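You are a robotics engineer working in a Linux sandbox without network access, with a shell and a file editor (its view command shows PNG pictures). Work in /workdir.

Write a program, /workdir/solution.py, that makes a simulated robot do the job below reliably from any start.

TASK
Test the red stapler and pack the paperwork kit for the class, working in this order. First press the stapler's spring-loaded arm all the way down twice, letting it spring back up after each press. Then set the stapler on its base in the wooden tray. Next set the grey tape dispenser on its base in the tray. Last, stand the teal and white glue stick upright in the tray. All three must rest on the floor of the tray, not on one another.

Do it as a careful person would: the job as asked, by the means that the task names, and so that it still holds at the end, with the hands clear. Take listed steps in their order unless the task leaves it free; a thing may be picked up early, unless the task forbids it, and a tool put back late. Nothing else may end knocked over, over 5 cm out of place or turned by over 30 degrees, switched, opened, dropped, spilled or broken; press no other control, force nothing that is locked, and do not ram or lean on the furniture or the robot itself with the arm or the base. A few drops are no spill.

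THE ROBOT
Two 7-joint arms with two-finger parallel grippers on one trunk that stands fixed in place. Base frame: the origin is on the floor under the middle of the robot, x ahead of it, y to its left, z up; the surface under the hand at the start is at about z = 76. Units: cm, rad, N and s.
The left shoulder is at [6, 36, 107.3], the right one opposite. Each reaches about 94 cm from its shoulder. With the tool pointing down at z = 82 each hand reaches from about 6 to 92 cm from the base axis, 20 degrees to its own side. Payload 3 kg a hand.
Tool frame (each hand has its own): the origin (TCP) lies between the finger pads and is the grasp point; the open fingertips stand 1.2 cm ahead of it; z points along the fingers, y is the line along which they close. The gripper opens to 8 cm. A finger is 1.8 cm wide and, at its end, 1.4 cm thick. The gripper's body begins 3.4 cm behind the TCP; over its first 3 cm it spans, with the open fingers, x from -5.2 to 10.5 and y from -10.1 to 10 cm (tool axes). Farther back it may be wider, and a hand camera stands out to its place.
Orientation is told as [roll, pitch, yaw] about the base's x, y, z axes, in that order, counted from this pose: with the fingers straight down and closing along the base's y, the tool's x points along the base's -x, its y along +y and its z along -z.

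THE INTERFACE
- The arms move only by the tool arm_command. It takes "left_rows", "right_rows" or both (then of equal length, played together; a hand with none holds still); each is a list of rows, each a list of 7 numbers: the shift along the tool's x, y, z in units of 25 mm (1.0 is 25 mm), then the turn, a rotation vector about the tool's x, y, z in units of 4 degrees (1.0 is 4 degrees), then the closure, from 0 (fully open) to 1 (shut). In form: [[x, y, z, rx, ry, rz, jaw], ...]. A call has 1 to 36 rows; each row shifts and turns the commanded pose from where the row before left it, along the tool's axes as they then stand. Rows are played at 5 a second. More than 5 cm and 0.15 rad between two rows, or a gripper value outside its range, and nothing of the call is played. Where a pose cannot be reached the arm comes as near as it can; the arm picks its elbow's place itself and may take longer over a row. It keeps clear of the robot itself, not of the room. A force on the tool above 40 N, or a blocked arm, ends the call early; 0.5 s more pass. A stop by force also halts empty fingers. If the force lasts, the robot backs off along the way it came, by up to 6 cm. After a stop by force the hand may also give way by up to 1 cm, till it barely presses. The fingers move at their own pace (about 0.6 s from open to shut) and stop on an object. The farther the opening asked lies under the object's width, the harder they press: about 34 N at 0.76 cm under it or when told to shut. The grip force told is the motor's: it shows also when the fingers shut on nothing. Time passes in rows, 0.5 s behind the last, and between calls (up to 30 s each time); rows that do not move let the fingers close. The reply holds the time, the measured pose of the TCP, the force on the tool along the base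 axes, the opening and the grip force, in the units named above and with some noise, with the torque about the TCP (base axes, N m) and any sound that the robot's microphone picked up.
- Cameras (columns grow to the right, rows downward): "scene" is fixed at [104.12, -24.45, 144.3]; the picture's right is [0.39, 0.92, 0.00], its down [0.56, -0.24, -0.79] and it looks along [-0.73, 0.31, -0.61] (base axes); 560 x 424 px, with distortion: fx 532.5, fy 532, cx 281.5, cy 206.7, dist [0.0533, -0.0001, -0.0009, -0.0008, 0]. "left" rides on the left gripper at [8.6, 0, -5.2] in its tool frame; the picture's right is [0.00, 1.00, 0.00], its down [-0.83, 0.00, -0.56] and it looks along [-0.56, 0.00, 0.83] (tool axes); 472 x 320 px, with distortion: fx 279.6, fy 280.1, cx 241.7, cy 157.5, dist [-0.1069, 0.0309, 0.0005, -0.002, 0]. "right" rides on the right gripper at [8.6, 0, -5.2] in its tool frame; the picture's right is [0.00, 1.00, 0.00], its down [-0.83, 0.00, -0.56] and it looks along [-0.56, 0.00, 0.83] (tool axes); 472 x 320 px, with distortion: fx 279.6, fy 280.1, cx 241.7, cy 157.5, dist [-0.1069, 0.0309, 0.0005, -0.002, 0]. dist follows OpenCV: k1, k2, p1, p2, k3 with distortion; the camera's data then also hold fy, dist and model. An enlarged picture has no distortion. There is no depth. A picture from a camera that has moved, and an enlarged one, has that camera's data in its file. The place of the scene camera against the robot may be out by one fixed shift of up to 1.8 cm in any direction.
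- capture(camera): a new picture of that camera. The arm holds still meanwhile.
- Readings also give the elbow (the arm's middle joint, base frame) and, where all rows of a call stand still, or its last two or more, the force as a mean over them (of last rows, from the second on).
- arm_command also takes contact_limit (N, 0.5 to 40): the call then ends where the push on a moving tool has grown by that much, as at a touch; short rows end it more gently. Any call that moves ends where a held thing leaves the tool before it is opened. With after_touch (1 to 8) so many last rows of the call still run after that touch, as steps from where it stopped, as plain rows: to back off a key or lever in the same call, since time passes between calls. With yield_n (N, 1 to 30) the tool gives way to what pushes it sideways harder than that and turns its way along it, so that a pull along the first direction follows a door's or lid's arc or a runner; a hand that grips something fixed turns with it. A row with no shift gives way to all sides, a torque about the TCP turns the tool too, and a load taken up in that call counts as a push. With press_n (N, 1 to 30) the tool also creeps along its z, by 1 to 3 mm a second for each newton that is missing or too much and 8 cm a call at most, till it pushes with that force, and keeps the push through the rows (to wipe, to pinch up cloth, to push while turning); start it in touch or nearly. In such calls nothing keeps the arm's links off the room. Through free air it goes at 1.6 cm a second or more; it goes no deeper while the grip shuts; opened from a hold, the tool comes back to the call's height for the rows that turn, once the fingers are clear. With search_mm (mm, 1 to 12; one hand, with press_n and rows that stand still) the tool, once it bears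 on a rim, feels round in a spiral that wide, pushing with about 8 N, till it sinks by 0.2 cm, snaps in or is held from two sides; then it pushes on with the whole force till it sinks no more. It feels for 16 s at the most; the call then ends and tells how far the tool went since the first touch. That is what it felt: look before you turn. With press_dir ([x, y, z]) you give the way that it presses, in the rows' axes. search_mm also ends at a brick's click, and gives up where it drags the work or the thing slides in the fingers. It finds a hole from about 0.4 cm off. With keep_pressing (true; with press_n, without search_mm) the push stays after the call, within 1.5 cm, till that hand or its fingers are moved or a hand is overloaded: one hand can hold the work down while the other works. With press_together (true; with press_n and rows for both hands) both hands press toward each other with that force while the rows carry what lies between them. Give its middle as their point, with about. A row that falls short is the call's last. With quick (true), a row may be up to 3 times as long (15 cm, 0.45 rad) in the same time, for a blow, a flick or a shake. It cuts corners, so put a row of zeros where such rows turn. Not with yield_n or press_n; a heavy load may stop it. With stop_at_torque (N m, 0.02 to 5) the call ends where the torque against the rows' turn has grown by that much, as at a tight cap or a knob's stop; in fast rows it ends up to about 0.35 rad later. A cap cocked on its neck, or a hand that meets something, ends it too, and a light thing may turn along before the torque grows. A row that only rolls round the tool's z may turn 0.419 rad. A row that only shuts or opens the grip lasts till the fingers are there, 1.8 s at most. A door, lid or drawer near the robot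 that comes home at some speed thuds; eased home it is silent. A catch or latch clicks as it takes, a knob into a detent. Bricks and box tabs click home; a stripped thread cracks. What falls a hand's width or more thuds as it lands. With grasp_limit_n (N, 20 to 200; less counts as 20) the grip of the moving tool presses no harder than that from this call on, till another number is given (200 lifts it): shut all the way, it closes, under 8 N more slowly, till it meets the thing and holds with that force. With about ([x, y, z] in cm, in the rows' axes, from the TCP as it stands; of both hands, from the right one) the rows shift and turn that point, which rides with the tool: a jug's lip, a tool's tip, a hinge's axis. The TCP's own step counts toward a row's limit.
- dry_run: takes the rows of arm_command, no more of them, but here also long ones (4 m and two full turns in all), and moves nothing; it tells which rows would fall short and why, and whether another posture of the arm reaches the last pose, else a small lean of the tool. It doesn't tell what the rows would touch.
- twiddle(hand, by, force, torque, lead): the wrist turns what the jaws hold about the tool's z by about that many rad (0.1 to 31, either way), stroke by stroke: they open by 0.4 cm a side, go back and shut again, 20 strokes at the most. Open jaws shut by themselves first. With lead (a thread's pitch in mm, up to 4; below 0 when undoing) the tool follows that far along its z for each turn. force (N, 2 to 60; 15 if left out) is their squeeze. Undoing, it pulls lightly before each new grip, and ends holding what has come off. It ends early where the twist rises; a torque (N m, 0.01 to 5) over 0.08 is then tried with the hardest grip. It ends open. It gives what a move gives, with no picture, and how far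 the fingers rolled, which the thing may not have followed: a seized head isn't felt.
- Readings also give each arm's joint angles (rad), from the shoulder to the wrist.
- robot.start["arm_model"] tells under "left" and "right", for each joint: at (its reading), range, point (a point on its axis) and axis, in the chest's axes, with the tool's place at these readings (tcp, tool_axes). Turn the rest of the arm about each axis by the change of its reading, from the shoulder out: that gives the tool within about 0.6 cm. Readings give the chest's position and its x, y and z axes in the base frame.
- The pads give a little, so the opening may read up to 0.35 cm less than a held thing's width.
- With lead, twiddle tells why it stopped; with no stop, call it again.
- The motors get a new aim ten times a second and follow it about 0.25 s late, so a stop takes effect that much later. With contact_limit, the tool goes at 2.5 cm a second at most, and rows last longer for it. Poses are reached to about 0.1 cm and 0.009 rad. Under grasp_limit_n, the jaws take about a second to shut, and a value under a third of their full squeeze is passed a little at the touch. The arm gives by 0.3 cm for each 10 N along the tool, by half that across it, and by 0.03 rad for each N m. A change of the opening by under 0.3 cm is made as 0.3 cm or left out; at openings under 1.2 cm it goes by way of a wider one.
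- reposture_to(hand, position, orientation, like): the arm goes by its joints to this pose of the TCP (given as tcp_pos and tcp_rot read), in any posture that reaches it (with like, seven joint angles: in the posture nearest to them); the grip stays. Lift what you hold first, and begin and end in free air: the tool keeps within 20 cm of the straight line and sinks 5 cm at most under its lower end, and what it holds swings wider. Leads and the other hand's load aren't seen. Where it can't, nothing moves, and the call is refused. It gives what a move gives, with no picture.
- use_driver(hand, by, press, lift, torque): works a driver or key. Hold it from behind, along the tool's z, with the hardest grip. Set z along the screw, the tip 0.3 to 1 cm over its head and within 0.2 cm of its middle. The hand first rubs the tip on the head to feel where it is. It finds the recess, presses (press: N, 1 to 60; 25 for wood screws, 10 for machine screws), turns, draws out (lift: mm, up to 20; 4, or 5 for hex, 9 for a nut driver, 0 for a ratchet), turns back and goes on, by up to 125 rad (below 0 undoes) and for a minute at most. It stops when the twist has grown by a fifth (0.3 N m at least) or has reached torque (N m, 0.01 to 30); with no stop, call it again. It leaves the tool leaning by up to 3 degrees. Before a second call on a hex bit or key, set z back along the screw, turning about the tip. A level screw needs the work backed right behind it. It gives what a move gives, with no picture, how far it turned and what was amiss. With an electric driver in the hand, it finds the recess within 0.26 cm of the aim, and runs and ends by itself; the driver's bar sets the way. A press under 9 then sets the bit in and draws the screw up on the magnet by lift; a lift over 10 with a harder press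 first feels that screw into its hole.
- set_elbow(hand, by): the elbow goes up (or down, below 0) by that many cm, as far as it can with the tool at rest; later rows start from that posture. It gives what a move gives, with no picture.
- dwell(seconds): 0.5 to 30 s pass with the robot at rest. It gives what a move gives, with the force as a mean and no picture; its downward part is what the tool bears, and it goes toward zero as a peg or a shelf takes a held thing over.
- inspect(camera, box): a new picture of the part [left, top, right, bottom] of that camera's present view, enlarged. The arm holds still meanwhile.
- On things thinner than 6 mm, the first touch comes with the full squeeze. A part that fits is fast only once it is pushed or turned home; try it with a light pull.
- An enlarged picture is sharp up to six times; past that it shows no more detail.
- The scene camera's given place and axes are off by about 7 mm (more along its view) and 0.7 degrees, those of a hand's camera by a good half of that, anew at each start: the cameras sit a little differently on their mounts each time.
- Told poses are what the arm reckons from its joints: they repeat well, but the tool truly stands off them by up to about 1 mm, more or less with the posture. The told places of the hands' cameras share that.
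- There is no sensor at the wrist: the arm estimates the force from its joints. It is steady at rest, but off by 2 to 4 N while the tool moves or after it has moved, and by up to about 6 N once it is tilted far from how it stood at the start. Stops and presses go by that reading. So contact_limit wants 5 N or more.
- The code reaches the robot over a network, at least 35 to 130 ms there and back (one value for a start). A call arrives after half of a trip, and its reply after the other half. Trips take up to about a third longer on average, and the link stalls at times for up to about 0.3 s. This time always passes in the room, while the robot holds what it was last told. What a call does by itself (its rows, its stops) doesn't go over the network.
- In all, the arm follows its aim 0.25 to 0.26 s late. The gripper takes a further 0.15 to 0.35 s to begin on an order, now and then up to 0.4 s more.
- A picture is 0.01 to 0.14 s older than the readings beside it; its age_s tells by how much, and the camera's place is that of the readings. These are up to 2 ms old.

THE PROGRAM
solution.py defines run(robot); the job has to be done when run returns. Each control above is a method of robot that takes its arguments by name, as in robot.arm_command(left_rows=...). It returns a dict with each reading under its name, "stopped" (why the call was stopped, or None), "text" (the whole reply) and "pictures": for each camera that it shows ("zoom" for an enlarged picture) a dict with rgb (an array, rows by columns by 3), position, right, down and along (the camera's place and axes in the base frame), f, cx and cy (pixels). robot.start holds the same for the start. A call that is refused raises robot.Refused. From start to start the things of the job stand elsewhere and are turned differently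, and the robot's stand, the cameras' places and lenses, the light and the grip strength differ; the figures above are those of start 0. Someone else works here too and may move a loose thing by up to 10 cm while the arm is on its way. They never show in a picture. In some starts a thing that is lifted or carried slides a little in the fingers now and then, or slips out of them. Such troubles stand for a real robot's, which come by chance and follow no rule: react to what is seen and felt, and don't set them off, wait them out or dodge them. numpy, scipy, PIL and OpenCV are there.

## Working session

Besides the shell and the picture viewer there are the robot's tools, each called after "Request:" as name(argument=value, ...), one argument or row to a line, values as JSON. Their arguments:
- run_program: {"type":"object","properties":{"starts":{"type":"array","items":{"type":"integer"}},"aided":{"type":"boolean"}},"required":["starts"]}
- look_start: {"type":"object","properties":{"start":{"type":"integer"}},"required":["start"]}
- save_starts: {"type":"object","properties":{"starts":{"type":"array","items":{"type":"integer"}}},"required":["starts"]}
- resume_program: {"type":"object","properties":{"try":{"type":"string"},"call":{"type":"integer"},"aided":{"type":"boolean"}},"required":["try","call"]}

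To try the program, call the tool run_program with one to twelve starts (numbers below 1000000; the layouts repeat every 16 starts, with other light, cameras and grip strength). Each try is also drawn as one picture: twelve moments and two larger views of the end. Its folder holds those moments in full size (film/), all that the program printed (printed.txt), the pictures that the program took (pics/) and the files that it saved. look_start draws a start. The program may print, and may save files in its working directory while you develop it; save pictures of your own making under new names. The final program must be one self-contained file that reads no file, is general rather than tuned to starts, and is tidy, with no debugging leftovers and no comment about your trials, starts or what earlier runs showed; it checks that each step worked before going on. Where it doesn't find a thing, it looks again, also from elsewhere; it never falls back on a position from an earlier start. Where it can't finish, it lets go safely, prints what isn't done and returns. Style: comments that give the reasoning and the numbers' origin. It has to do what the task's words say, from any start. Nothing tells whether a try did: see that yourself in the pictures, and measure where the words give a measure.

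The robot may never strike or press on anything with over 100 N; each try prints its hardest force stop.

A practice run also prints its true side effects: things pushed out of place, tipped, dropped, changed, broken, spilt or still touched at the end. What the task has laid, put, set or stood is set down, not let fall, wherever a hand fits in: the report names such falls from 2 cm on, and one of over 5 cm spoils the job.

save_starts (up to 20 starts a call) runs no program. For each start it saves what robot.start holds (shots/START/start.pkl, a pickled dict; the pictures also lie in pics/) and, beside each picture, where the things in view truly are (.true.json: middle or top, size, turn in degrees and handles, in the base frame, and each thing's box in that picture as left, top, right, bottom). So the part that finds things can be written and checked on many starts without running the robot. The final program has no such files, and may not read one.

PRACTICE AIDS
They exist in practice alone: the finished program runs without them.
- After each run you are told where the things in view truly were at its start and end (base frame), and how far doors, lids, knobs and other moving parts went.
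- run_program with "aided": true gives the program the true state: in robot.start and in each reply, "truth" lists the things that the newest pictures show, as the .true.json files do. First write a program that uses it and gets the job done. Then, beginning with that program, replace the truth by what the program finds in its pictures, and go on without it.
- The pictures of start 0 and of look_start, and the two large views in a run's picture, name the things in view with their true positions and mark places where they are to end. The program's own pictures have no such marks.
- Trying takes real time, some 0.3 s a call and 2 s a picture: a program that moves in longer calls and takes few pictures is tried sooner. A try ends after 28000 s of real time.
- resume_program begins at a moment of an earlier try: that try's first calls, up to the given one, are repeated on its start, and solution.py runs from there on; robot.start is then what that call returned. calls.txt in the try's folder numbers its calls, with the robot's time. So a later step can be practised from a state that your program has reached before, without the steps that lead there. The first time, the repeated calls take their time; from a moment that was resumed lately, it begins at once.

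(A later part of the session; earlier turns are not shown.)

Request:
run_program(
  starts=[200,201,202,203,204,205,206,207,208,209,210,211],
)

```text
start 200: the program ran to its end; ended at 157 s after 112 calls; force stops 0; side effects: none; picture: runs/023_start200/film.png
truly, at the start (base frame, cm): stapler arm middle [50.9, 32.5, 80.1], turned to -0.0 degrees (shut 0.0, open 9.0); stapler middle [50.9, 32.4, 77.6], turned 77.0 degrees; tray top [59.0, 5.0, 76.6], turned 90.0 degrees; tape dispenser middle [53.6, -23.0, 79.6], turned 103.0 degrees; glue stick middle [82.8, 1.5, 80.8], turned -75.0 degrees; bead jar lid middle [74.0, 60.0, 84.4], turned -90.0 degrees; wooden project tray middle [59.0, 5.0, 77.4], turned 90.0 degrees; bead jar middle [74.0, 60.0, 80.4], turned -90.0 degrees; braided zip pull middle [77.4, -10.1, 76.4], turned 8.0 degrees; braided zip pull middle [77.4, -4.9, 76.4], turned -6.0 degrees
truly, at the end (base frame, cm): stapler arm middle [63.8, 2.4, 80.7], turned to -0.0 degrees (shut 0.0, open 9.0); stapler middle [63.8, 2.2, 78.2], turned 90.0 degrees; tray top [59.0, 5.0, 76.6], turned 90.0 degrees; tape dispenser middle [55.1, 2.2, 80.2], turned 90.0 degrees; glue stick middle [58.9, 13.2, 81.4], turned -164.0 degrees; bead jar lid middle [74.0, 60.0, 84.4], turned -90.0 degrees; bead jar middle [74.0, 60.0, 80.4], turned -90.0 degrees
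truly, parts that move: stapler arm turns from 0 (shut) to 9 (open) degrees: -0 at the start, -0 to 9 on the way, -0 at the end; flip lid turns from 0 (shut) to 140 (open) degrees: -0 at the start, -0 to -0 on the way, -0 at the end; flip lid turns from 0 (shut) to 140 (open) degrees: -0 at the start, -0 to -0 on the way, -0 at the end; flip lid turns from 0 (shut) to 140 (open) degrees: -0 at the start, -0 to -0 on the way, -0 at the end; flip lid turns from 0 (shut) to 140 (open) degrees: -0 at the start, -0 to -0 on the way, -0 at the end; flip lid turns from 0 (shut) to 140 (open) degrees: -0 at the start, -0 to -0 on the way, -0 at the end; purple lighter key slides from 0 (shut) to 5 (open) mm: -0 at the start, -0 to -0 on the way, -0 at the end
Done: the stapler is tested and the kit is packed.

start 201: the program ran to its end; ended at 143 s after 112 calls; force stops 0; side effects: none; picture: runs/023_start201/film.png
truly, at the start (base frame, cm): stapler arm middle [54.6, 26.8, 80.1], turned to -0.0 degrees (shut 0.0, open 9.0); stapler middle [54.5, 26.9, 77.6], turned -66.0 degrees; tray top [59.6, 3.1, 76.6], turned -93.0 degrees; tape dispenser middle [55.2, -35.4, 79.6], turned -140.0 degrees; glue stick middle [69.0, 18.8, 80.8], turned 103.0 degrees; wooden project tray middle [59.6, 3.1, 77.4], turned -93.0 degrees; braided zip pull middle [77.4, -9.9, 76.4], turned -6.0 degrees; braided zip pull middle [77.4, -15.1, 76.4], turned 8.0 degrees; flip lid middle [86.8, -9.9, 80.9], turned to -0.0 degrees (shut 0.0, open 140.0); flip lid middle [88.2, -9.8, 80.9], turned to -0.0 degrees (shut 0.0, open 140.0); pale pink bead box middle [86.8, -10.0, 78.4], turned -85.0 degrees; bead jar lid middle [74.0, 55.0, 84.4], turned -90.0 degrees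; flip lid middle [89.5, -9.6, 80.9], turned to -0.0 degrees (shut 0.0, open 140.0); silver bead box middle [88.2, -10.0, 78.4], turned -87.0 degrees; flip lid middle [90.8, -9.7, 80.9], turned to -0.0 degrees (shut 0.0, open 140.0); peach bead box middle [89.5, -9.8, 78.4], turned -85.0 degrees
truly, at the end (base frame, cm): stapler arm middle [54.7, 0.5, 80.7], turned to -0.0 degrees (shut 0.0, open 9.0); stapler middle [54.7, 0.6, 78.2], turned -92.0 degrees; tray top [59.6, 3.1, 76.6], turned -93.0 degrees; tape dispenser middle [63.4, 0.2, 80.2], turned -92.0 degrees; glue stick middle [58.2, 11.5, 81.4], turned 101.0 degrees; bead jar lid middle [74.0, 55.0, 84.4], turned -90.0 degrees
truly, parts that move: stapler arm turns from 0 (shut) to 9 (open) degrees: -0 at the start, -0 to 9 on the way, -0 at the end; flip lid turns from 0 (shut) to 140 (open) degrees: -0 at the start, -0 to -0 on the way, -0 at the end; flip lid turns from 0 (shut) to 140 (open) degrees: -0 at the start, -0 to -0 on the way, -0 at the end; flip lid turns from 0 (shut) to 140 (open) degrees: -0 at the start, -0 to -0 on the way, -0 at the end; flip lid turns from 0 (shut) to 140 (open) degrees: -0 at the start, -0 to -0 on the way, -0 at the end; flip lid turns from 0 (shut) to 140 (open) degrees: -0 at the start, -0 to -0 on the way, -0 at the end
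Done: the stapler is tested and the kit is packed.

start 202: the program ran to its end; ended at 174 s after 145 calls; force stops 0; side effects: none; picture: runs/023_start202/film.png
truly, at the start (base frame, cm): stapler arm middle [46.0, 39.7, 80.1], turned to -0.0 degrees (shut 0.0, open 9.0); stapler middle [46.1, 39.7, 77.6], turned 173.0 degrees; tray top [53.4, 19.7, 76.6], turned 5.0 degrees; tape dispenser middle [54.1, -25.7, 79.6], turned 73.0 degrees; glue stick middle [67.0, 1.1, 80.8], turned 128.0 degrees; braided zip pull middle [72.4, -10.1, 76.4], turned 8.0 degrees; braided zip pull middle [72.4, -4.9, 76.4], turned -6.0 degrees; wooden project tray middle [53.4, 19.7, 77.4], turned 5.0 degrees; flip lid middle [81.8, -4.9, 80.9], turned to -0.0 degrees (shut 0.0, open 140.0); flip lid middle [83.2, -4.8, 80.9], turned to -0.0 degrees (shut 0.0, open 140.0); pale pink bead box middle [81.8, -5.0, 78.4], turned -85.0 degrees; flip lid middle [84.5, -4.6, 80.9], turned to -0.0 degrees (shut 0.0, open 140.0); silver bead box middle [83.2, -5.0, 78.4], turned -87.0 degrees; flip lid middle [85.8, -4.7, 80.9], turned to -0.0 degrees (shut 0.0, open 140.0)
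truly, at the end (base frame, cm): stapler arm middle [50.3, 24.2, 80.7], turned to -0.0 degrees (shut 0.0, open 9.0); stapler middle [50.4, 24.2, 78.2], turned -175.0 degrees; tape dispenser middle [51.1, 15.7, 80.2], turned 5.0 degrees; glue stick middle [61.6, 18.5, 81.4], turned 160.0 degrees; wooden project tray middle [53.4, 19.7, 77.4], turned 5.0 degrees
truly, parts that move: stapler arm turns from 0 (shut) to 9 (open) degrees: -0 at the start, -0 to 9 on the way, -0 at the end; flip lid turns from 0 (shut) to 140 (open) degrees: -0 at the start, -0 to -0 on the way, -0 at the end; flip lid turns from 0 (shut) to 140 (open) degrees: -0 at the start, -0 to -0 on the way, -0 at the end; flip lid turns from 0 (shut) to 140 (open) degrees: -0 at the start, -0 to -0 on the way, -0 at the end; flip lid turns from 0 (shut) to 140 (open) degrees: -0 at the start, -0 to -0 on the way, -0 at the end; flip lid turns from 0 (shut) to 140 (open) degrees: -0 at the start, -0 to -0 on the way, -0 at the end
Setback: stopped in row 4 (left hand): the held thing left the tool; the commanded pose is now the measured one
Done: the stapler is tested and the kit is packed.

start 203: the program ran to its end; ended at 154 s after 111 calls; force stops 0; side effects: none; picture: runs/023_start203/film.png
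truly, at the start (base frame, cm): stapler arm middle [67.8, 38.8, 80.1], turned to -0.0 degrees (shut 0.0, open 9.0); stapler middle [67.8, 38.9, 77.6], turned -98.0 degrees; tray top [56.0, 6.4, 76.6], turned 62.0 degrees; tape dispenser middle [50.5, -22.6, 79.6], turned 59.0 degrees; glue stick middle [75.1, 4.6, 80.8], turned -172.0 degrees; braided zip pull middle [77.4, -10.1, 76.4], turned 8.0 degrees; braided zip pull middle [77.4, -4.9, 76.4], turned -6.0 degrees; flip lid middle [86.8, -4.9, 80.9], turned to -0.0 degrees (shut 0.0, open 140.0); flip lid middle [88.2, -4.8, 80.9], turned to -0.0 degrees (shut 0.0, open 140.0); flip lid middle [89.5, -4.6, 80.9], turned to -0.0 degrees (shut 0.0, open 140.0); pale pink bead box middle [86.8, -5.0, 78.4], turned -85.0 degrees; flip lid middle [90.8, -4.7, 80.9], turned to -0.0 degrees (shut 0.0, open 140.0); silver bead box middle [88.2, -5.0, 78.4], turned -87.0 degrees; bead jar lid middle [74.0, 60.0, 84.4], turned -90.0 degrees; wooden project tray middle [56.0, 6.4, 77.4], turned 62.0 degrees; peach bead box middle [89.5, -4.8, 78.4], turned -85.0 degrees
truly, at the end (base frame, cm): stapler arm middle [50.5, 6.0, 80.7], turned to -0.0 degrees (shut 0.0, open 9.0); stapler middle [50.6, 6.2, 78.2], turned -118.0 degrees; tray top [56.0, 6.4, 76.6], turned 62.0 degrees; tape dispenser middle [58.1, 2.3, 80.2], turned 63.0 degrees; glue stick middle [60.0, 13.9, 81.4], turned 161.0 degrees; bead jar lid middle [74.0, 60.0, 84.4], turned -90.0 degrees
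truly, parts that move: stapler arm turns from 0 (shut) to 9 (open) degrees: -0 at the start, -0 to 9 on the way, -0 at the end; flip lid turns from 0 (shut) to 140 (open) degrees: -0 at the start, -0 to -0 on the way, -0 at the end; flip lid turns from 0 (shut) to 140 (open) degrees: -0 at the start, -0 to -0 on the way, -0 at the end; flip lid turns from 0 (shut) to 140 (open) degrees: -0 at the start, -0 to -0 on the way, -0 at the end; flip lid turns from 0 (shut) to 140 (open) degrees: -0 at the start, -0 to -0 on the way, -0 at the end; purple lighter key slides from 0 (shut) to 5 (open) mm: -0 at the start, -0 to -0 on the way, -0 at the end; flip lid turns from 0 (shut) to 140 (open) degrees: -0 at the start, -0 to -0 on the way, -0 at the end
Done: the stapler is tested and the kit is packed.

start 204: the program ran to its end; ended at 274 s after 217 calls; force stops 0; side effects: none; picture: runs/023_start204/film.png
truly, at the start (base frame, cm): stapler arm middle [55.4, 24.3, 80.1], turned to -0.0 degrees (shut 0.0, open 9.0); stapler middle [55.3, 24.3, 77.6], turned -6.0 degrees; tray top [50.9, 4.3, 76.6], turned -97.0 degrees; tape dispenser middle [57.4, -31.8, 79.6], turned 179.0 degrees; glue stick middle [70.7, 13.0, 80.8], turned 62.0 degrees; wooden project tray middle [50.9, 4.3, 77.4], turned -97.0 degrees; braided zip pull middle [72.4, -10.1, 76.4], turned 8.0 degrees; braided zip pull middle [72.4, -4.9, 76.4], turned -6.0 degrees; pattern handout middle [84.5, 27.7, 76.0], its own corners [[68.8, 36.9, 76.0], [70.6, 16.0, 76.3], [100.2, 18.4, 76.0], [98.4, 39.3, 76.0]], 100% lying open; bead jar lid middle [69.0, 60.0, 84.4], turned -90.0 degrees; pattern handout middle [82.8, 40.4, 76.0], its own corners [[69.1, 52.3, 76.0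], [67.0, 31.4, 76.0], [96.6, 28.6, 76.5], [98.6, 49.5, 76.0]], 100% lying open; receipt pad middle [74.0, -30.0, 76.4], turned -90.0 degrees; flip lid middle [81.8, -4.9, 80.9], turned to -0.0 degrees (shut 0.0, open 140.0); flip lid middle [83.2, -4.8, 80.9], turned to -0.0 degrees (shut 0.0, open 140.0); bead jar middle [69.0, 60.0, 80.4], turned -90.0 degrees; pale pink bead box middle [81.8, -5.0, 78.4], turned -85.0 degrees
truly, at the end (base frame, cm): stapler arm middle [45.9, 2.0, 80.7], turned to -0.0 degrees (shut 0.0, open 9.0); stapler middle [45.9, 2.1, 78.2], turned -97.0 degrees; tray top [50.9, 4.3, 76.6], turned -97.0 degrees; tape dispenser middle [54.5, 1.5, 80.2], turned -97.0 degrees; glue stick middle [50.1, 12.6, 81.4], turned 54.0 degrees
truly, parts that move: stapler arm turns from 0 (shut) to 9 (open) degrees: -0 at the start, -0 to 9 on the way, -0 at the end; flip lid turns from 0 (shut) to 140 (open) degrees: -0 at the start, -0 to -0 on the way, -0 at the end; flip lid turns from 0 (shut) to 140 (open) degrees: -0 at the start, -0 to -0 on the way, -0 at the end; flip lid turns from 0 (shut) to 140 (open) degrees: -0 at the start, -0 to -0 on the way, -0 at the end; flip lid turns from 0 (shut) to 140 (open) degrees: -0 at the start, -0 to -0 on the way, -0 at the end; flip lid turns from 0 (shut) to 140 (open) degrees: -0 at the start, -0 to -0 on the way, -0 at the end
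Setback: stopped in row 5 (right hand): the held thing left the tool; the commanded pose is now the measured one
Setback: stopped in row 5 (right hand): the held thing left the tool; the commanded pose is now the measured one
Setback: stopped in row 5 (right hand): the held thing left the tool; the commanded pose is now the measured one
Done: the stapler is tested and the kit is packed.

start 205: the program ran to its end; ended at 148 s after 108 calls; force stops 0; side effects: none; picture: runs/023_start205/film.png
truly, at the start (base frame, cm): stapler arm middle [55.0, 31.0, 80.1], turned to -0.0 degrees (shut 0.0, open 9.0); stapler middle [54.9, 31.0, 77.6], turned -13.0 degrees; tray top [53.2, 12.0, 76.6], turned 9.0 degrees; tape dispenser middle [60.7, -17.1, 79.6], turned -174.0 degrees; glue stick middle [81.3, -2.2, 80.8], turned -29.0 degrees; braided zip pull middle [77.4, -9.9, 76.4], turned -6.0 degrees; braided zip pull middle [77.4, -15.1, 76.4], turned 8.0 degrees; flip lid middle [86.8, -9.9, 80.9], turned to -0.0 degrees (shut 0.0, open 140.0); flip lid middle [88.2, -9.8, 80.9], turned to -0.0 degrees (shut 0.0, open 140.0); wooden project tray middle [53.2, 12.0, 77.4], turned 9.0 degrees; pale pink bead box middle [86.8, -10.0, 78.4], turned -85.0 degrees; flip lid middle [89.5, -9.6, 80.9], turned to -0.0 degrees (shut 0.0, open 140.0); silver bead box middle [88.2, -10.0, 78.4], turned -87.0 degrees; flip lid middle [90.8, -9.7, 80.9], turned to -0.0 degrees (shut 0.0, open 140.0); receipt pad middle [79.0, -35.0, 76.4], turned -90.0 degrees; navy thread spool middle [91.8, -1.5, 78.6], turned 38.0 degrees
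truly, at the end (base frame, cm): stapler arm middle [50.1, 16.3, 80.7], turned to -0.0 degrees (shut 0.0, open 9.0); stapler middle [50.0, 16.3, 78.2], turned 8.0 degrees; tray top [53.2, 12.0, 76.6], turned 8.0 degrees; tape dispenser middle [51.1, 8.0, 80.2], turned -172.0 degrees; glue stick middle [61.8, 9.3, 81.4], turned -24.0 degrees; bead jar middle [74.0, 55.0, 80.4], turned -90.0 degrees
truly, parts that move: stapler arm turns from 0 (shut) to 9 (open) degrees: -0 at the start, -0 to 9 on the way, -0 at the end; flip lid turns from 0 (shut) to 140 (open) degrees: -0 at the start, -0 to -0 on the way, -0 at the end; flip lid turns from 0 (shut) to 140 (open) degrees: -0 at the start, -0 to -0 on the way, -0 at the end; flip lid turns from 0 (shut) to 140 (open) degrees: -0 at the start, -0 to -0 on the way, -0 at the end; flip lid turns from 0 (shut) to 140 (open) degrees: -0 at the start, -0 to -0 on the way, -0 at the end; flip lid turns from 0 (shut) to 140 (open) degrees: -0 at the start, -0 to -0 on the way, -0 at the end
Done: the stapler is tested and the kit is packed.

start 206: the program ran to its end; ended at 149 s after 115 calls; force stops 0; side effects: none; picture: runs/023_start206/film.png
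truly, at the start (base frame, cm): stapler arm middle [49.5, 30.7, 80.1], turned to -0.0 degrees (shut 0.0, open 9.0); stapler middle [49.6, 30.7, 77.6], turned 162.0 degrees; tray top [53.7, 7.2, 76.6], turned -177.0 degrees; tape dispenser middle [62.6, -28.4, 79.6], turned -94.0 degrees; glue stick middle [84.5, 3.9, 80.8], turned -142.0 degrees; braided zip pull middle [77.4, -15.1, 76.4], turned 8.0 degrees; braided zip pull middle [77.4, -9.9, 76.4], turned -6.0 degrees; wooden project tray middle [53.7, 7.2, 77.4], turned -177.0 degrees; flip lid middle [86.8, -9.9, 80.9], turned to -0.0 degrees (shut 0.0, open 140.0); flip lid middle [88.2, -9.8, 80.9], turned to -0.0 degrees (shut 0.0, open 140.0); pale pink bead box middle [86.8, -10.0, 78.4], turned -85.0 degrees; receipt pad middle [79.0, -35.0, 76.4], turned -90.0 degrees; flip lid middle [89.5, -9.6, 80.9], turned to -0.0 degrees (shut 0.0, open 140.0); silver bead box middle [88.2, -10.0, 78.4], turned -87.0 degrees; flip lid middle [90.8, -9.7, 80.9], turned to -0.0 degrees (shut 0.0, open 140.0); peach bead box middle [89.5, -9.8, 78.4], turned -85.0 degrees
truly, at the end (base frame, cm): stapler arm middle [56.1, 12.1, 80.7], turned to -0.0 degrees (shut 0.0, open 9.0); stapler middle [56.3, 12.2, 78.2], turned -178.0 degrees; tray top [53.7, 7.2, 76.6], turned -178.0 degrees; tape dispenser middle [56.8, 3.5, 80.2], turned -178.0 degrees; glue stick middle [45.4, 8.7, 81.4], turned -114.0 degrees
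truly, parts that move: stapler arm turns from 0 (shut) to 9 (open) degrees: -0 at the start, -0 to 9 on the way, -0 at the end; flip lid turns from 0 (shut) to 140 (open) degrees: -0 at the start, -0 to -0 on the way, -0 at the end; flip lid turns from 0 (shut) to 140 (open) degrees: -0 at the start, -0 to -0 on the way, -0 at the end; flip lid turns from 0 (shut) to 140 (open) degrees: -0 at the start, -0 to -0 on the way, -0 at the end; flip lid turns from 0 (shut) to 140 (open) degrees: -0 at the start, -0 to -0 on the way, -0 at the end
Done: the stapler is tested and the kit is packed.

start 207: the program ran to its end; ended at 152 s after 112 calls; force stops 0; side effects: none; picture: runs/023_start207/film.png
truly, at the start (base frame, cm): stapler arm middle [58.8, 25.9, 80.1], turned to -0.0 degrees (shut 0.0, open 9.0); stapler middle [58.7, 25.9, 77.6], turned 6.0 degrees; tray top [58.8, 2.5, 76.6], turned -105.0 degrees; tape dispenser middle [51.2, -29.8, 79.6], turned 59.0 degrees; glue stick middle [65.2, -19.5, 80.8], turned 11.0 degrees; bead jar lid middle [74.0, 50.0, 84.4], turned -90.0 degrees; bead jar middle [74.0, 50.0, 80.4], turned -90.0 degrees; wooden project tray middle [58.8, 2.5, 77.4], turned -105.0 degrees; pattern handout middle [87.8, 30.4, 76.0], its own corners [[74.1, 42.3, 76.0], [72.0, 21.4, 76.0], [101.6, 18.6, 76.5], [103.6, 39.5, 76.0]], 100% lying open; braided zip pull middle [77.4, -14.9, 76.4], turned -6.0 degrees; braided zip pull middle [77.4, -20.1, 76.4], turned 8.0 degrees; pattern handout middle [89.5, 17.7, 76.0], its own corners [[73.8, 26.9, 76.0], [75.6, 6.0, 76.3], [105.2, 8.4, 76.0], [103.4, 29.3, 76.0]], 100% lying open; bead jar middle [74.0, 59.0, 80.4], turned -90.0 degrees; flip lid middle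 [86.8, -14.9, 80.9], turned to -0.0 degrees (shut 0.0, open 140.0); flip lid middle [88.2, -14.8, 80.9], turned to -0.0 degrees (shut 0.0, open 140.0); pale pink bead box middle [86.8, -15.0, 78.4], turned -85.0 degrees
truly, at the end (base frame, cm): stapler arm middle [54.8, 6.2, 80.7], turned to -0.0 degrees (shut 0.0, open 9.0); stapler middle [54.8, 6.3, 78.2], turned -104.0 degrees; tray top [58.8, 2.5, 76.6], turned -105.0 degrees; tape dispenser middle [63.2, 4.2, 80.2], turned 76.0 degrees; glue stick middle [54.9, -5.1, 81.4], turned -3.0 degrees
truly, parts that move: stapler arm turns from 0 (shut) to 9 (open) degrees: -0 at the start, -0 to 9 on the way, -0 at the end; flip lid turns from 0 (shut) to 140 (open) degrees: -0 at the start, -0 to -0 on the way, -0 at the end; flip lid turns from 0 (shut) to 140 (open) degrees: -0 at the start, -0 to -0 on the way, -0 at the end; flip lid turns from 0 (shut) to 140 (open) degrees: -0 at the start, -0 to -0 on the way, -0 at the end; flip lid turns from 0 (shut) to 140 (open) degrees: -0 at the start, -0 to -0 on the way, -0 at the end; flip lid turns from 0 (shut) to 140 (open) degrees: -0 at the start, -0 to -0 on the way, -0 at the end
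Done: the stapler is tested and the kit is packed.

start 208: the program ran to its end; ended at 149 s after 112 calls; force stops 0; side effects: none; picture: runs/023_start208/film.png
truly, at the start (base frame, cm): stapler arm middle [54.6, 26.8, 80.1], turned to -0.0 degrees (shut 0.0, open 9.0); stapler middle [54.6, 26.7, 77.6], turned 110.0 degrees; tray top [48.2, 5.0, 76.6], turned -86.0 degrees; tape dispenser middle [45.8, -25.1, 79.6], turned -133.0 degrees; glue stick middle [67.1, 12.2, 80.8], turned -77.0 degrees; wooden project tray middle [48.2, 5.0, 77.4], turned -86.0 degrees; braided zip pull middle [72.4, -10.1, 76.4], turned 8.0 degrees; braided zip pull middle [72.4, -4.9, 76.4], turned -6.0 degrees; receipt pad middle [74.0, -30.0, 76.4], turned -90.0 degrees; flip lid middle [81.8, -4.9, 80.9], turned to -0.0 degrees (shut 0.0, open 140.0); flip lid middle [83.2, -4.8, 80.9], turned to -0.0 degrees (shut 0.0, open 140.0); pale pink bead box middle [81.8, -5.0, 78.4], turned -85.0 degrees; flip lid middle [84.5, -4.6, 80.9], turned to -0.0 degrees (shut 0.0, open 140.0); silver bead box middle [83.2, -5.0, 78.4], turned -87.0 degrees; flip lid middle [85.8, -4.7, 80.9], turned to -0.0 degrees (shut 0.0, open 140.0); bead jar lid middle [69.0, 60.0, 84.4], turned -90.0 degrees
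truly, at the end (base frame, cm): stapler arm middle [53.2, 2.9, 80.7], turned to -0.0 degrees (shut 0.0, open 9.0); stapler middle [53.3, 2.8, 78.2], turned 94.0 degrees; tray top [48.2, 5.0, 76.6], turned -86.0 degrees; tape dispenser middle [44.4, 2.5, 80.2], turned -86.0 degrees; glue stick middle [51.7, 13.8, 81.4], turned -74.0 degrees
truly, parts that move: stapler arm turns from 0 (shut) to 9 (open) degrees: -0 at the start, -0 to 9 on the way, -0 at the end; flip lid turns from 0 (shut) to 140 (open) degrees: -0 at the start, -0 to -0 on the way, -0 at the end; flip lid turns from 0 (shut) to 140 (open) degrees: -0 at the start, -0 to -0 on the way, -0 at the end; flip lid turns from 0 (shut) to 140 (open) degrees: -0 at the start, -0 to -0 on the way, -0 at the end; flip lid turns from 0 (shut) to 140 (open) degrees: -0 at the start, -0 to -0 on the way, -0 at the end; flip lid turns from 0 (shut) to 140 (open) degrees: -0 at the start, -0 to -0 on the way, -0 at the end
Done: the stapler is tested and the kit is packed.

start 209: the program ran to its end; ended at 151 s after 113 calls; force stops 0; side effects: none; picture: runs/023_start209/film.png
truly, at the start (base frame, cm): stapler arm middle [54.5, 25.1, 80.1], turned to -0.0 degrees (shut 0.0, open 9.0); stapler middle [54.5, 25.2, 77.6], turned -109.0 degrees; tray top [57.7, -4.2, 76.6], turned 118.0 degrees; tape dispenser middle [50.5, -31.4, 79.6], turned -91.0 degrees; glue stick middle [63.6, 15.3, 80.8], turned -61.0 degrees; bead jar lid middle [74.0, 50.0, 84.4], turned -90.0 degrees; wooden project tray middle [57.7, -4.2, 77.4], turned 118.0 degrees; bead jar middle [74.0, 50.0, 80.4], turned -90.0 degrees; bead jar lid middle [74.0, 59.0, 84.4], turned -90.0 degrees; braided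 zip pull middle [77.4, -20.1, 76.4], turned 8.0 degrees; braided zip pull middle [77.4, -14.9, 76.4], turned -6.0 degrees; bead jar middle [74.0, 59.0, 80.4], turned -90.0 degrees; pattern handout middle [87.8, 30.4, 76.0], its own corners [[74.1, 42.3, 76.0], [72.0, 21.4, 76.0], [101.6, 18.6, 76.5], [103.6, 39.5, 76.0]], 100% lying open
truly, at the end (base frame, cm): stapler arm middle [63.3, -4.5, 80.7], turned to -0.0 degrees (shut 0.0, open 9.0); stapler middle [63.3, -4.4, 78.2], turned -61.0 degrees; tray top [57.7, -4.2, 76.6], turned 118.0 degrees; tape dispenser middle [55.5, -8.4, 80.2], turned -62.0 degrees; glue stick middle [53.8, 3.0, 81.4], turned -69.0 degrees
truly, parts that move: stapler arm turns from 0 (shut) to 9 (open) degrees: -0 at the start, -0 to 9 on the way, -0 at the end; flip lid turns from 0 (shut) to 140 (open) degrees: -0 at the start, -0 to -0 on the way, -0 at the end; flip lid turns from 0 (shut) to 140 (open) degrees: -0 at the start, -0 to -0 on the way, -0 at the end; flip lid turns from 0 (shut) to 140 (open) degrees: -0 at the start, -0 to -0 on the way, -0 at the end; flip lid turns from 0 (shut) to 140 (open) degrees: -0 at the start, -0 to -0 on the way, -0 at the end; flip lid turns from 0 (shut) to 140 (open) degrees: -0 at the start, -0 to -0 on the way, -0 at the end; purple lighter key slides from 0 (shut) to 5 (open) mm: -0 at the start, -0 to -0 on the way, -0 at the end
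Done: the stapler is tested and the kit is packed.

start 210: the program ran to its end; ended at 156 s after 116 calls; force stops 0; side effects: none; picture: runs/023_start210/film.png
truly, at the start (base frame, cm): stapler arm middle [61.4, 29.0, 80.1], turned to -0.0 degrees (shut 0.0, open 9.0); stapler middle [61.5, 29.1, 77.6], turned -130.0 degrees; tray top [54.4, -1.3, 76.6], turned 59.0 degrees; tape dispenser middle [60.4, -25.9, 79.6], turned -111.0 degrees; glue stick middle [87.7, 10.5, 80.8], turned -179.0 degrees; braided zip pull middle [77.4, -10.1, 76.4], turned 8.0 degrees; receipt pad middle [79.0, -30.0, 76.4], turned -90.0 degrees; braided zip pull middle [77.4, -4.9, 76.4], turned -6.0 degrees; wooden project tray middle [54.4, -1.3, 77.4], turned 59.0 degrees; flip lid middle [86.8, -4.9, 80.9], turned to -0.0 degrees (shut 0.0, open 140.0); flip lid middle [88.2, -4.8, 80.9], turned to -0.0 degrees (shut 0.0, open 140.0); pale pink bead box middle [86.8, -5.0, 78.4], turned -85.0 degrees; flip lid middle [89.5, -4.6, 80.9], turned to -0.0 degrees (shut 0.0, open 140.0); silver bead box middle [88.2, -5.0, 78.4], turned -87.0 degrees; flip lid middle [90.8, -4.7, 80.9], turned to -0.0 degrees (shut 0.0, open 140.0); peach bead box middle [89.5, -4.8, 78.4], turned -85.0 degrees
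truly, at the end (base frame, cm): stapler arm middle [48.8, -1.2, 80.7], turned to -0.0 degrees (shut 0.0, open 9.0); stapler middle [48.9, -1.1, 78.2], turned -121.0 degrees; tray top [54.4, -1.3, 76.6], turned 59.0 degrees; tape dispenser middle [56.1, -5.9, 80.2], turned -122.0 degrees; glue stick middle [57.1, 6.7, 81.4], turned 89.0 degrees
truly, parts that move: stapler arm turns from 0 (shut) to 9 (open) degrees: -0 at the start, -0 to 9 on the way, -0 at the end; flip lid turns from 0 (shut) to 140 (open) degrees: -0 at the start, -0 to -0 on the way, -0 at the end; flip lid turns from 0 (shut) to 140 (open) degrees: -0 at the start, -0 to -0 on the way, -0 at the end; flip lid turns from 0 (shut) to 140 (open) degrees: -0 at the start, -0 to -0 on the way, -0 at the end; flip lid turns from 0 (shut) to 140 (open) degrees: -0 at the start, -0 to -0 on the way, -0 at the end; flip lid turns from 0 (shut) to 140 (open) degrees: -0 at the start, -0 to -0 on the way, -0 at the end
Done: the stapler is tested and the kit is packed.

start 211: the program ran to its end; ended at 150 s after 111 calls; force stops 0; side effects: none; picture: runs/023_start211/film.png
truly, at the start (base frame, cm): stapler arm middle [48.9, 12.5, 80.1], turned to -0.0 degrees (shut 0.0, open 9.0); stapler middle [49.0, 12.6, 77.6], turned -114.0 degrees; tray top [50.9, -6.7, 76.6], turned -176.0 degrees; tape dispenser middle [52.5, -29.6, 79.6], turned -68.0 degrees; glue stick middle [66.8, 10.0, 80.8], turned 154.0 degrees; bead jar lid middle [69.0, 55.0, 84.4], turned -90.0 degrees; wooden project tray middle [50.9, -6.7, 77.4], turned -176.0 degrees; pattern handout middle [82.8, 35.4, 76.0], its own corners [[69.1, 47.3, 76.0], [67.0, 26.4, 76.0], [96.6, 23.6, 76.5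], [98.6, 44.5, 76.0]], 100% lying open; bead jar middle [69.0, 55.0, 80.4], turned -90.0 degrees; pattern handout middle [84.5, 22.7, 76.0], its own corners [[68.8, 31.9, 76.0], [70.6, 11.0, 76.3], [100.2, 13.4, 76.0], [98.4, 34.3, 76.0]], 100% lying open; braided zip pull middle [72.4, -15.1, 76.4], turned 8.0 degrees; receipt pad middle [74.0, -35.0, 76.4], turned -90.0 degrees; braided zip pull middle [72.4, -9.9, 76.4], turned -6.0 degrees; bead jar middle [69.0, 64.0, 80.4], turned -90.0 degrees; flip lid middle [81.8, -9.9, 80.9], turned to -0.0 degrees (shut 0.0, open 140.0)
truly, at the end (base frame, cm): stapler arm middle [48.0, -2.4, 80.7], turned to -0.0 degrees (shut 0.0, open 9.0); stapler middle [48.1, -2.4, 78.2], turned -176.0 degrees; tray top [50.9, -6.7, 76.6], turned -176.0 degrees; tape dispenser middle [48.6, -10.6, 80.2], turned -176.0 degrees; glue stick middle [59.7, -4.1, 81.4], turned 158.0 degrees; receipt pad middle [74.0, -35.0, 76.4], turned -90.0 degrees
truly, parts that move: stapler arm turns from 0 (shut) to 9 (open) degrees: -0 at the start, -0 to 9 on the way, -0 at the end; flip lid turns from 0 (shut) to 140 (open) degrees: -0 at the start, -0 to -0 on the way, -0 at the end; flip lid turns from 0 (shut) to 140 (open) degrees: -0 at the start, -0 to -0 on the way, -0 at the end; flip lid turns from 0 (shut) to 140 (open) degrees: -0 at the start, -0 to -0 on the way, -0 at the end; flip lid turns from 0 (shut) to 140 (open) degrees: -0 at the start, -0 to -0 on the way, -0 at the end; flip lid turns from 0 (shut) to 140 (open) degrees: -0 at the start, -0 to -0 on the way, -0 at the end
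Done: the stapler is tested and the kit is packed.
```

```bash
cd /workdir && cp solution.py old/clean_v2.py
```

```text
(no output)
```

```bash
cd /workdir && ls runs/023 && ls runs/023/* | head -40 && cat runs/023/*204*/printed.txt; echo ------; cat runs/023/*202*/printed.txt; cmp solution.py old/clean_v2.py && echo same
```

```text
------
samels: cannot access 'runs/023': No such file or directory
cat: 'runs/023/*202*/printed.txt': No such file or directory
```

```bash
cd /workdir && ls && ls runs | tail -30
```

```text
build.py
dev
old
pics
runs
shots
solution.py
src
start0
summ.py
021_start127
021_start128
021_start129
021_start130
021_start131
021_start132
022_start132
022_start133
022_start134
022_start135
022_start136
022_start137
022_start138
022_start139
022_start140
022_start141
022_start142
022_start143
023_start200
023_start201
023_start202
023_start203
023_start204
023_start205
023_start206
023_start207
023_start208
023_start209
023_start210
023_start211
```

```bash
cd /workdir && ls runs/023_start204 runs/023_start204/film; cat runs/023_start204/printed.txt; echo ------; cat runs/023_start202/printed.txt; cmp solution.py old/clean_v2.py && echo same; cat runs/023_start204/calls.txt | cut -c1-200 | head -150
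```

```text
runs/023_start204:
calls.txt
film
film.png
pics
printed.txt
solution.py

runs/023_start204/film:
00_0s.png
01_20s.png
02_38s.png
03_55s.png
04_75s.png
05_93s.png
06_119s.png
07_141s.png
08_169s.png
09_200s.png
10_235s.png
11_274s.png
Setback: stopped in row 5 (right hand): the held thing left the tool; the commanded pose is now the measured one
Setback: stopped in row 5 (right hand): the held thing left the tool; the commanded pose is now the measured one
Setback: stopped in row 5 (right hand): the held thing left the tool; the commanded pose is now the measured one
Done: the stapler is tested and the kit is packed.
------
Setback: stopped in row 4 (left hand): the held thing left the tool; the commanded pose is now the measured one
Done: the stapler is tested and the kit is packed.
same
1 1.5 s arm_command
2 1.7 s capture
3 1.9 s capture
4 4.7 s arm_command
5 4.8 s capture
6 5.2 s capture
7 9.8 s arm_command
8 10.0 s capture
9 10.1 s capture
10 14.0 s arm_command
11 14.2 s dry_run
12 17.0 s arm_command
13 17.1 s capture
14 18.3 s arm_command
15 19.9 s arm_command
16 20.1 s capture
17 24.4 s arm_command
18 26.1 s arm_command
19 26.9 s arm_command
20 28.1 s arm_command
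21 28.3 s capture
22 28.5 s dry_run
23 29.3 s arm_command
24 29.5 s capture
25 30.6 s arm_command
26 32.3 s arm_command
27 32.4 s capture
28 36.8 s arm_command
29 38.4 s arm_command
30 39.3 s arm_command
31 40.3 s arm_command
32 40.5 s capture
33 42.2 s dry_run
34 43.5 s arm_command
35 43.7 s capture
36 45.0 s arm_command
37 45.1 s capture
38 48.2 s arm_command
39 48.4 s capture
40 50.3 s arm_command
41 51.4 s arm_command
42 53.0 s arm_command
43 53.2 s capture
44 55.3 s arm_command
45 55.5 s capture
46 57.4 s arm_command
47 57.6 s capture
48 59.5 s arm_command
49 59.7 s capture
50 63.2 s arm_command
51 66.2 s arm_command
52 67.2 s arm_command
53 68.7 s arm_command
54 70.0 s arm_command
55 70.1 s capture
56 73.1 s arm_command
57 73.2 s dry_run
58 75.5 s arm_command
59 75.6 s capture
60 76.8 s arm_command
61 76.9 s capture
62 80.3 s arm_command
63 80.6 s capture
64 82.5 s arm_command
65 83.5 s arm_command
66 85.1 s arm_command
67 86.2 s arm_command
68 87.5 s arm_command
69 88.8 s arm_command
70 88.9 s dry_run
71 90.6 s arm_command
72 90.7 s capture
73 90.9 s dry_run
74 93.1 s arm_command
75 93.3 s capture
76 93.4 s dry_run
77 95.7 s arm_command
78 95.8 s capture
79 97.4 s arm_command
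80 99.5 s arm_command
81 99.6 s dry_run
82 103.3 s arm_command
83 103.5 s capture
84 103.6 s dry_run
85 106.0 s arm_command
86 106.1 s capture
87 106.3 s dry_run
88 108.5 s arm_command
89 108.7 s capture
90 112.0 s arm_command
91 112.2 s dry_run
92 114.5 s arm_command
93 114.7 s capture
94 115.8 s arm_command
95 115.9 s capture
96 119.2 s arm_command
97 119.4 s capture
98 121.4 s arm_command
99 122.5 s arm_command
100 124.2 s arm_command
101 124.3 s capture
102 126.2 s arm_command
103 126.4 s capture
104 128.2 s arm_command
105 129.5 s arm_command
106 131.1 s arm_command
107 131.3 s dry_run
108 133.6 s arm_command
109 133.7 s capture
110 133.9 s dry_run
111 136.2 s arm_command
112 136.3 s capture
113 136.4 s dry_run
114 138.7 s arm_command
115 138.9 s capture
116 140.6 s arm_command
117 142.8 s arm_command
118 143.0 s dry_run
119 146.7 s arm_command
120 146.8 s capture
121 147.0 s dry_run
122 149.2 s arm_command
123 149.4 s capture
124 149.6 s dry_run
125 151.8 s arm_command
126 152.0 s capture
127 155.5 s arm_command
128 155.7 s dry_run
129 159.1 s arm_command
130 159.3 s capture
131 161.2 s arm_command
132 161.3 s capture
133 164.4 s arm_command
134 164.6 s capture
135 166.4 s arm_command
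136 167.4 s arm_command
137 169.1 s arm_command
138 170.4 s arm_command
139 171.6 s arm_command
140 173.1 s arm_command
141 173.2 s dry_run
142 175.5 s arm_command
143 175.7 s capture
144 175.8 s dry_run
145 178.1 s arm_command
146 178.3 s capture
147 178.4 s dry_run
148 180.7 s arm_command
149 180.8 s capture
150 182.4 s arm_command
```

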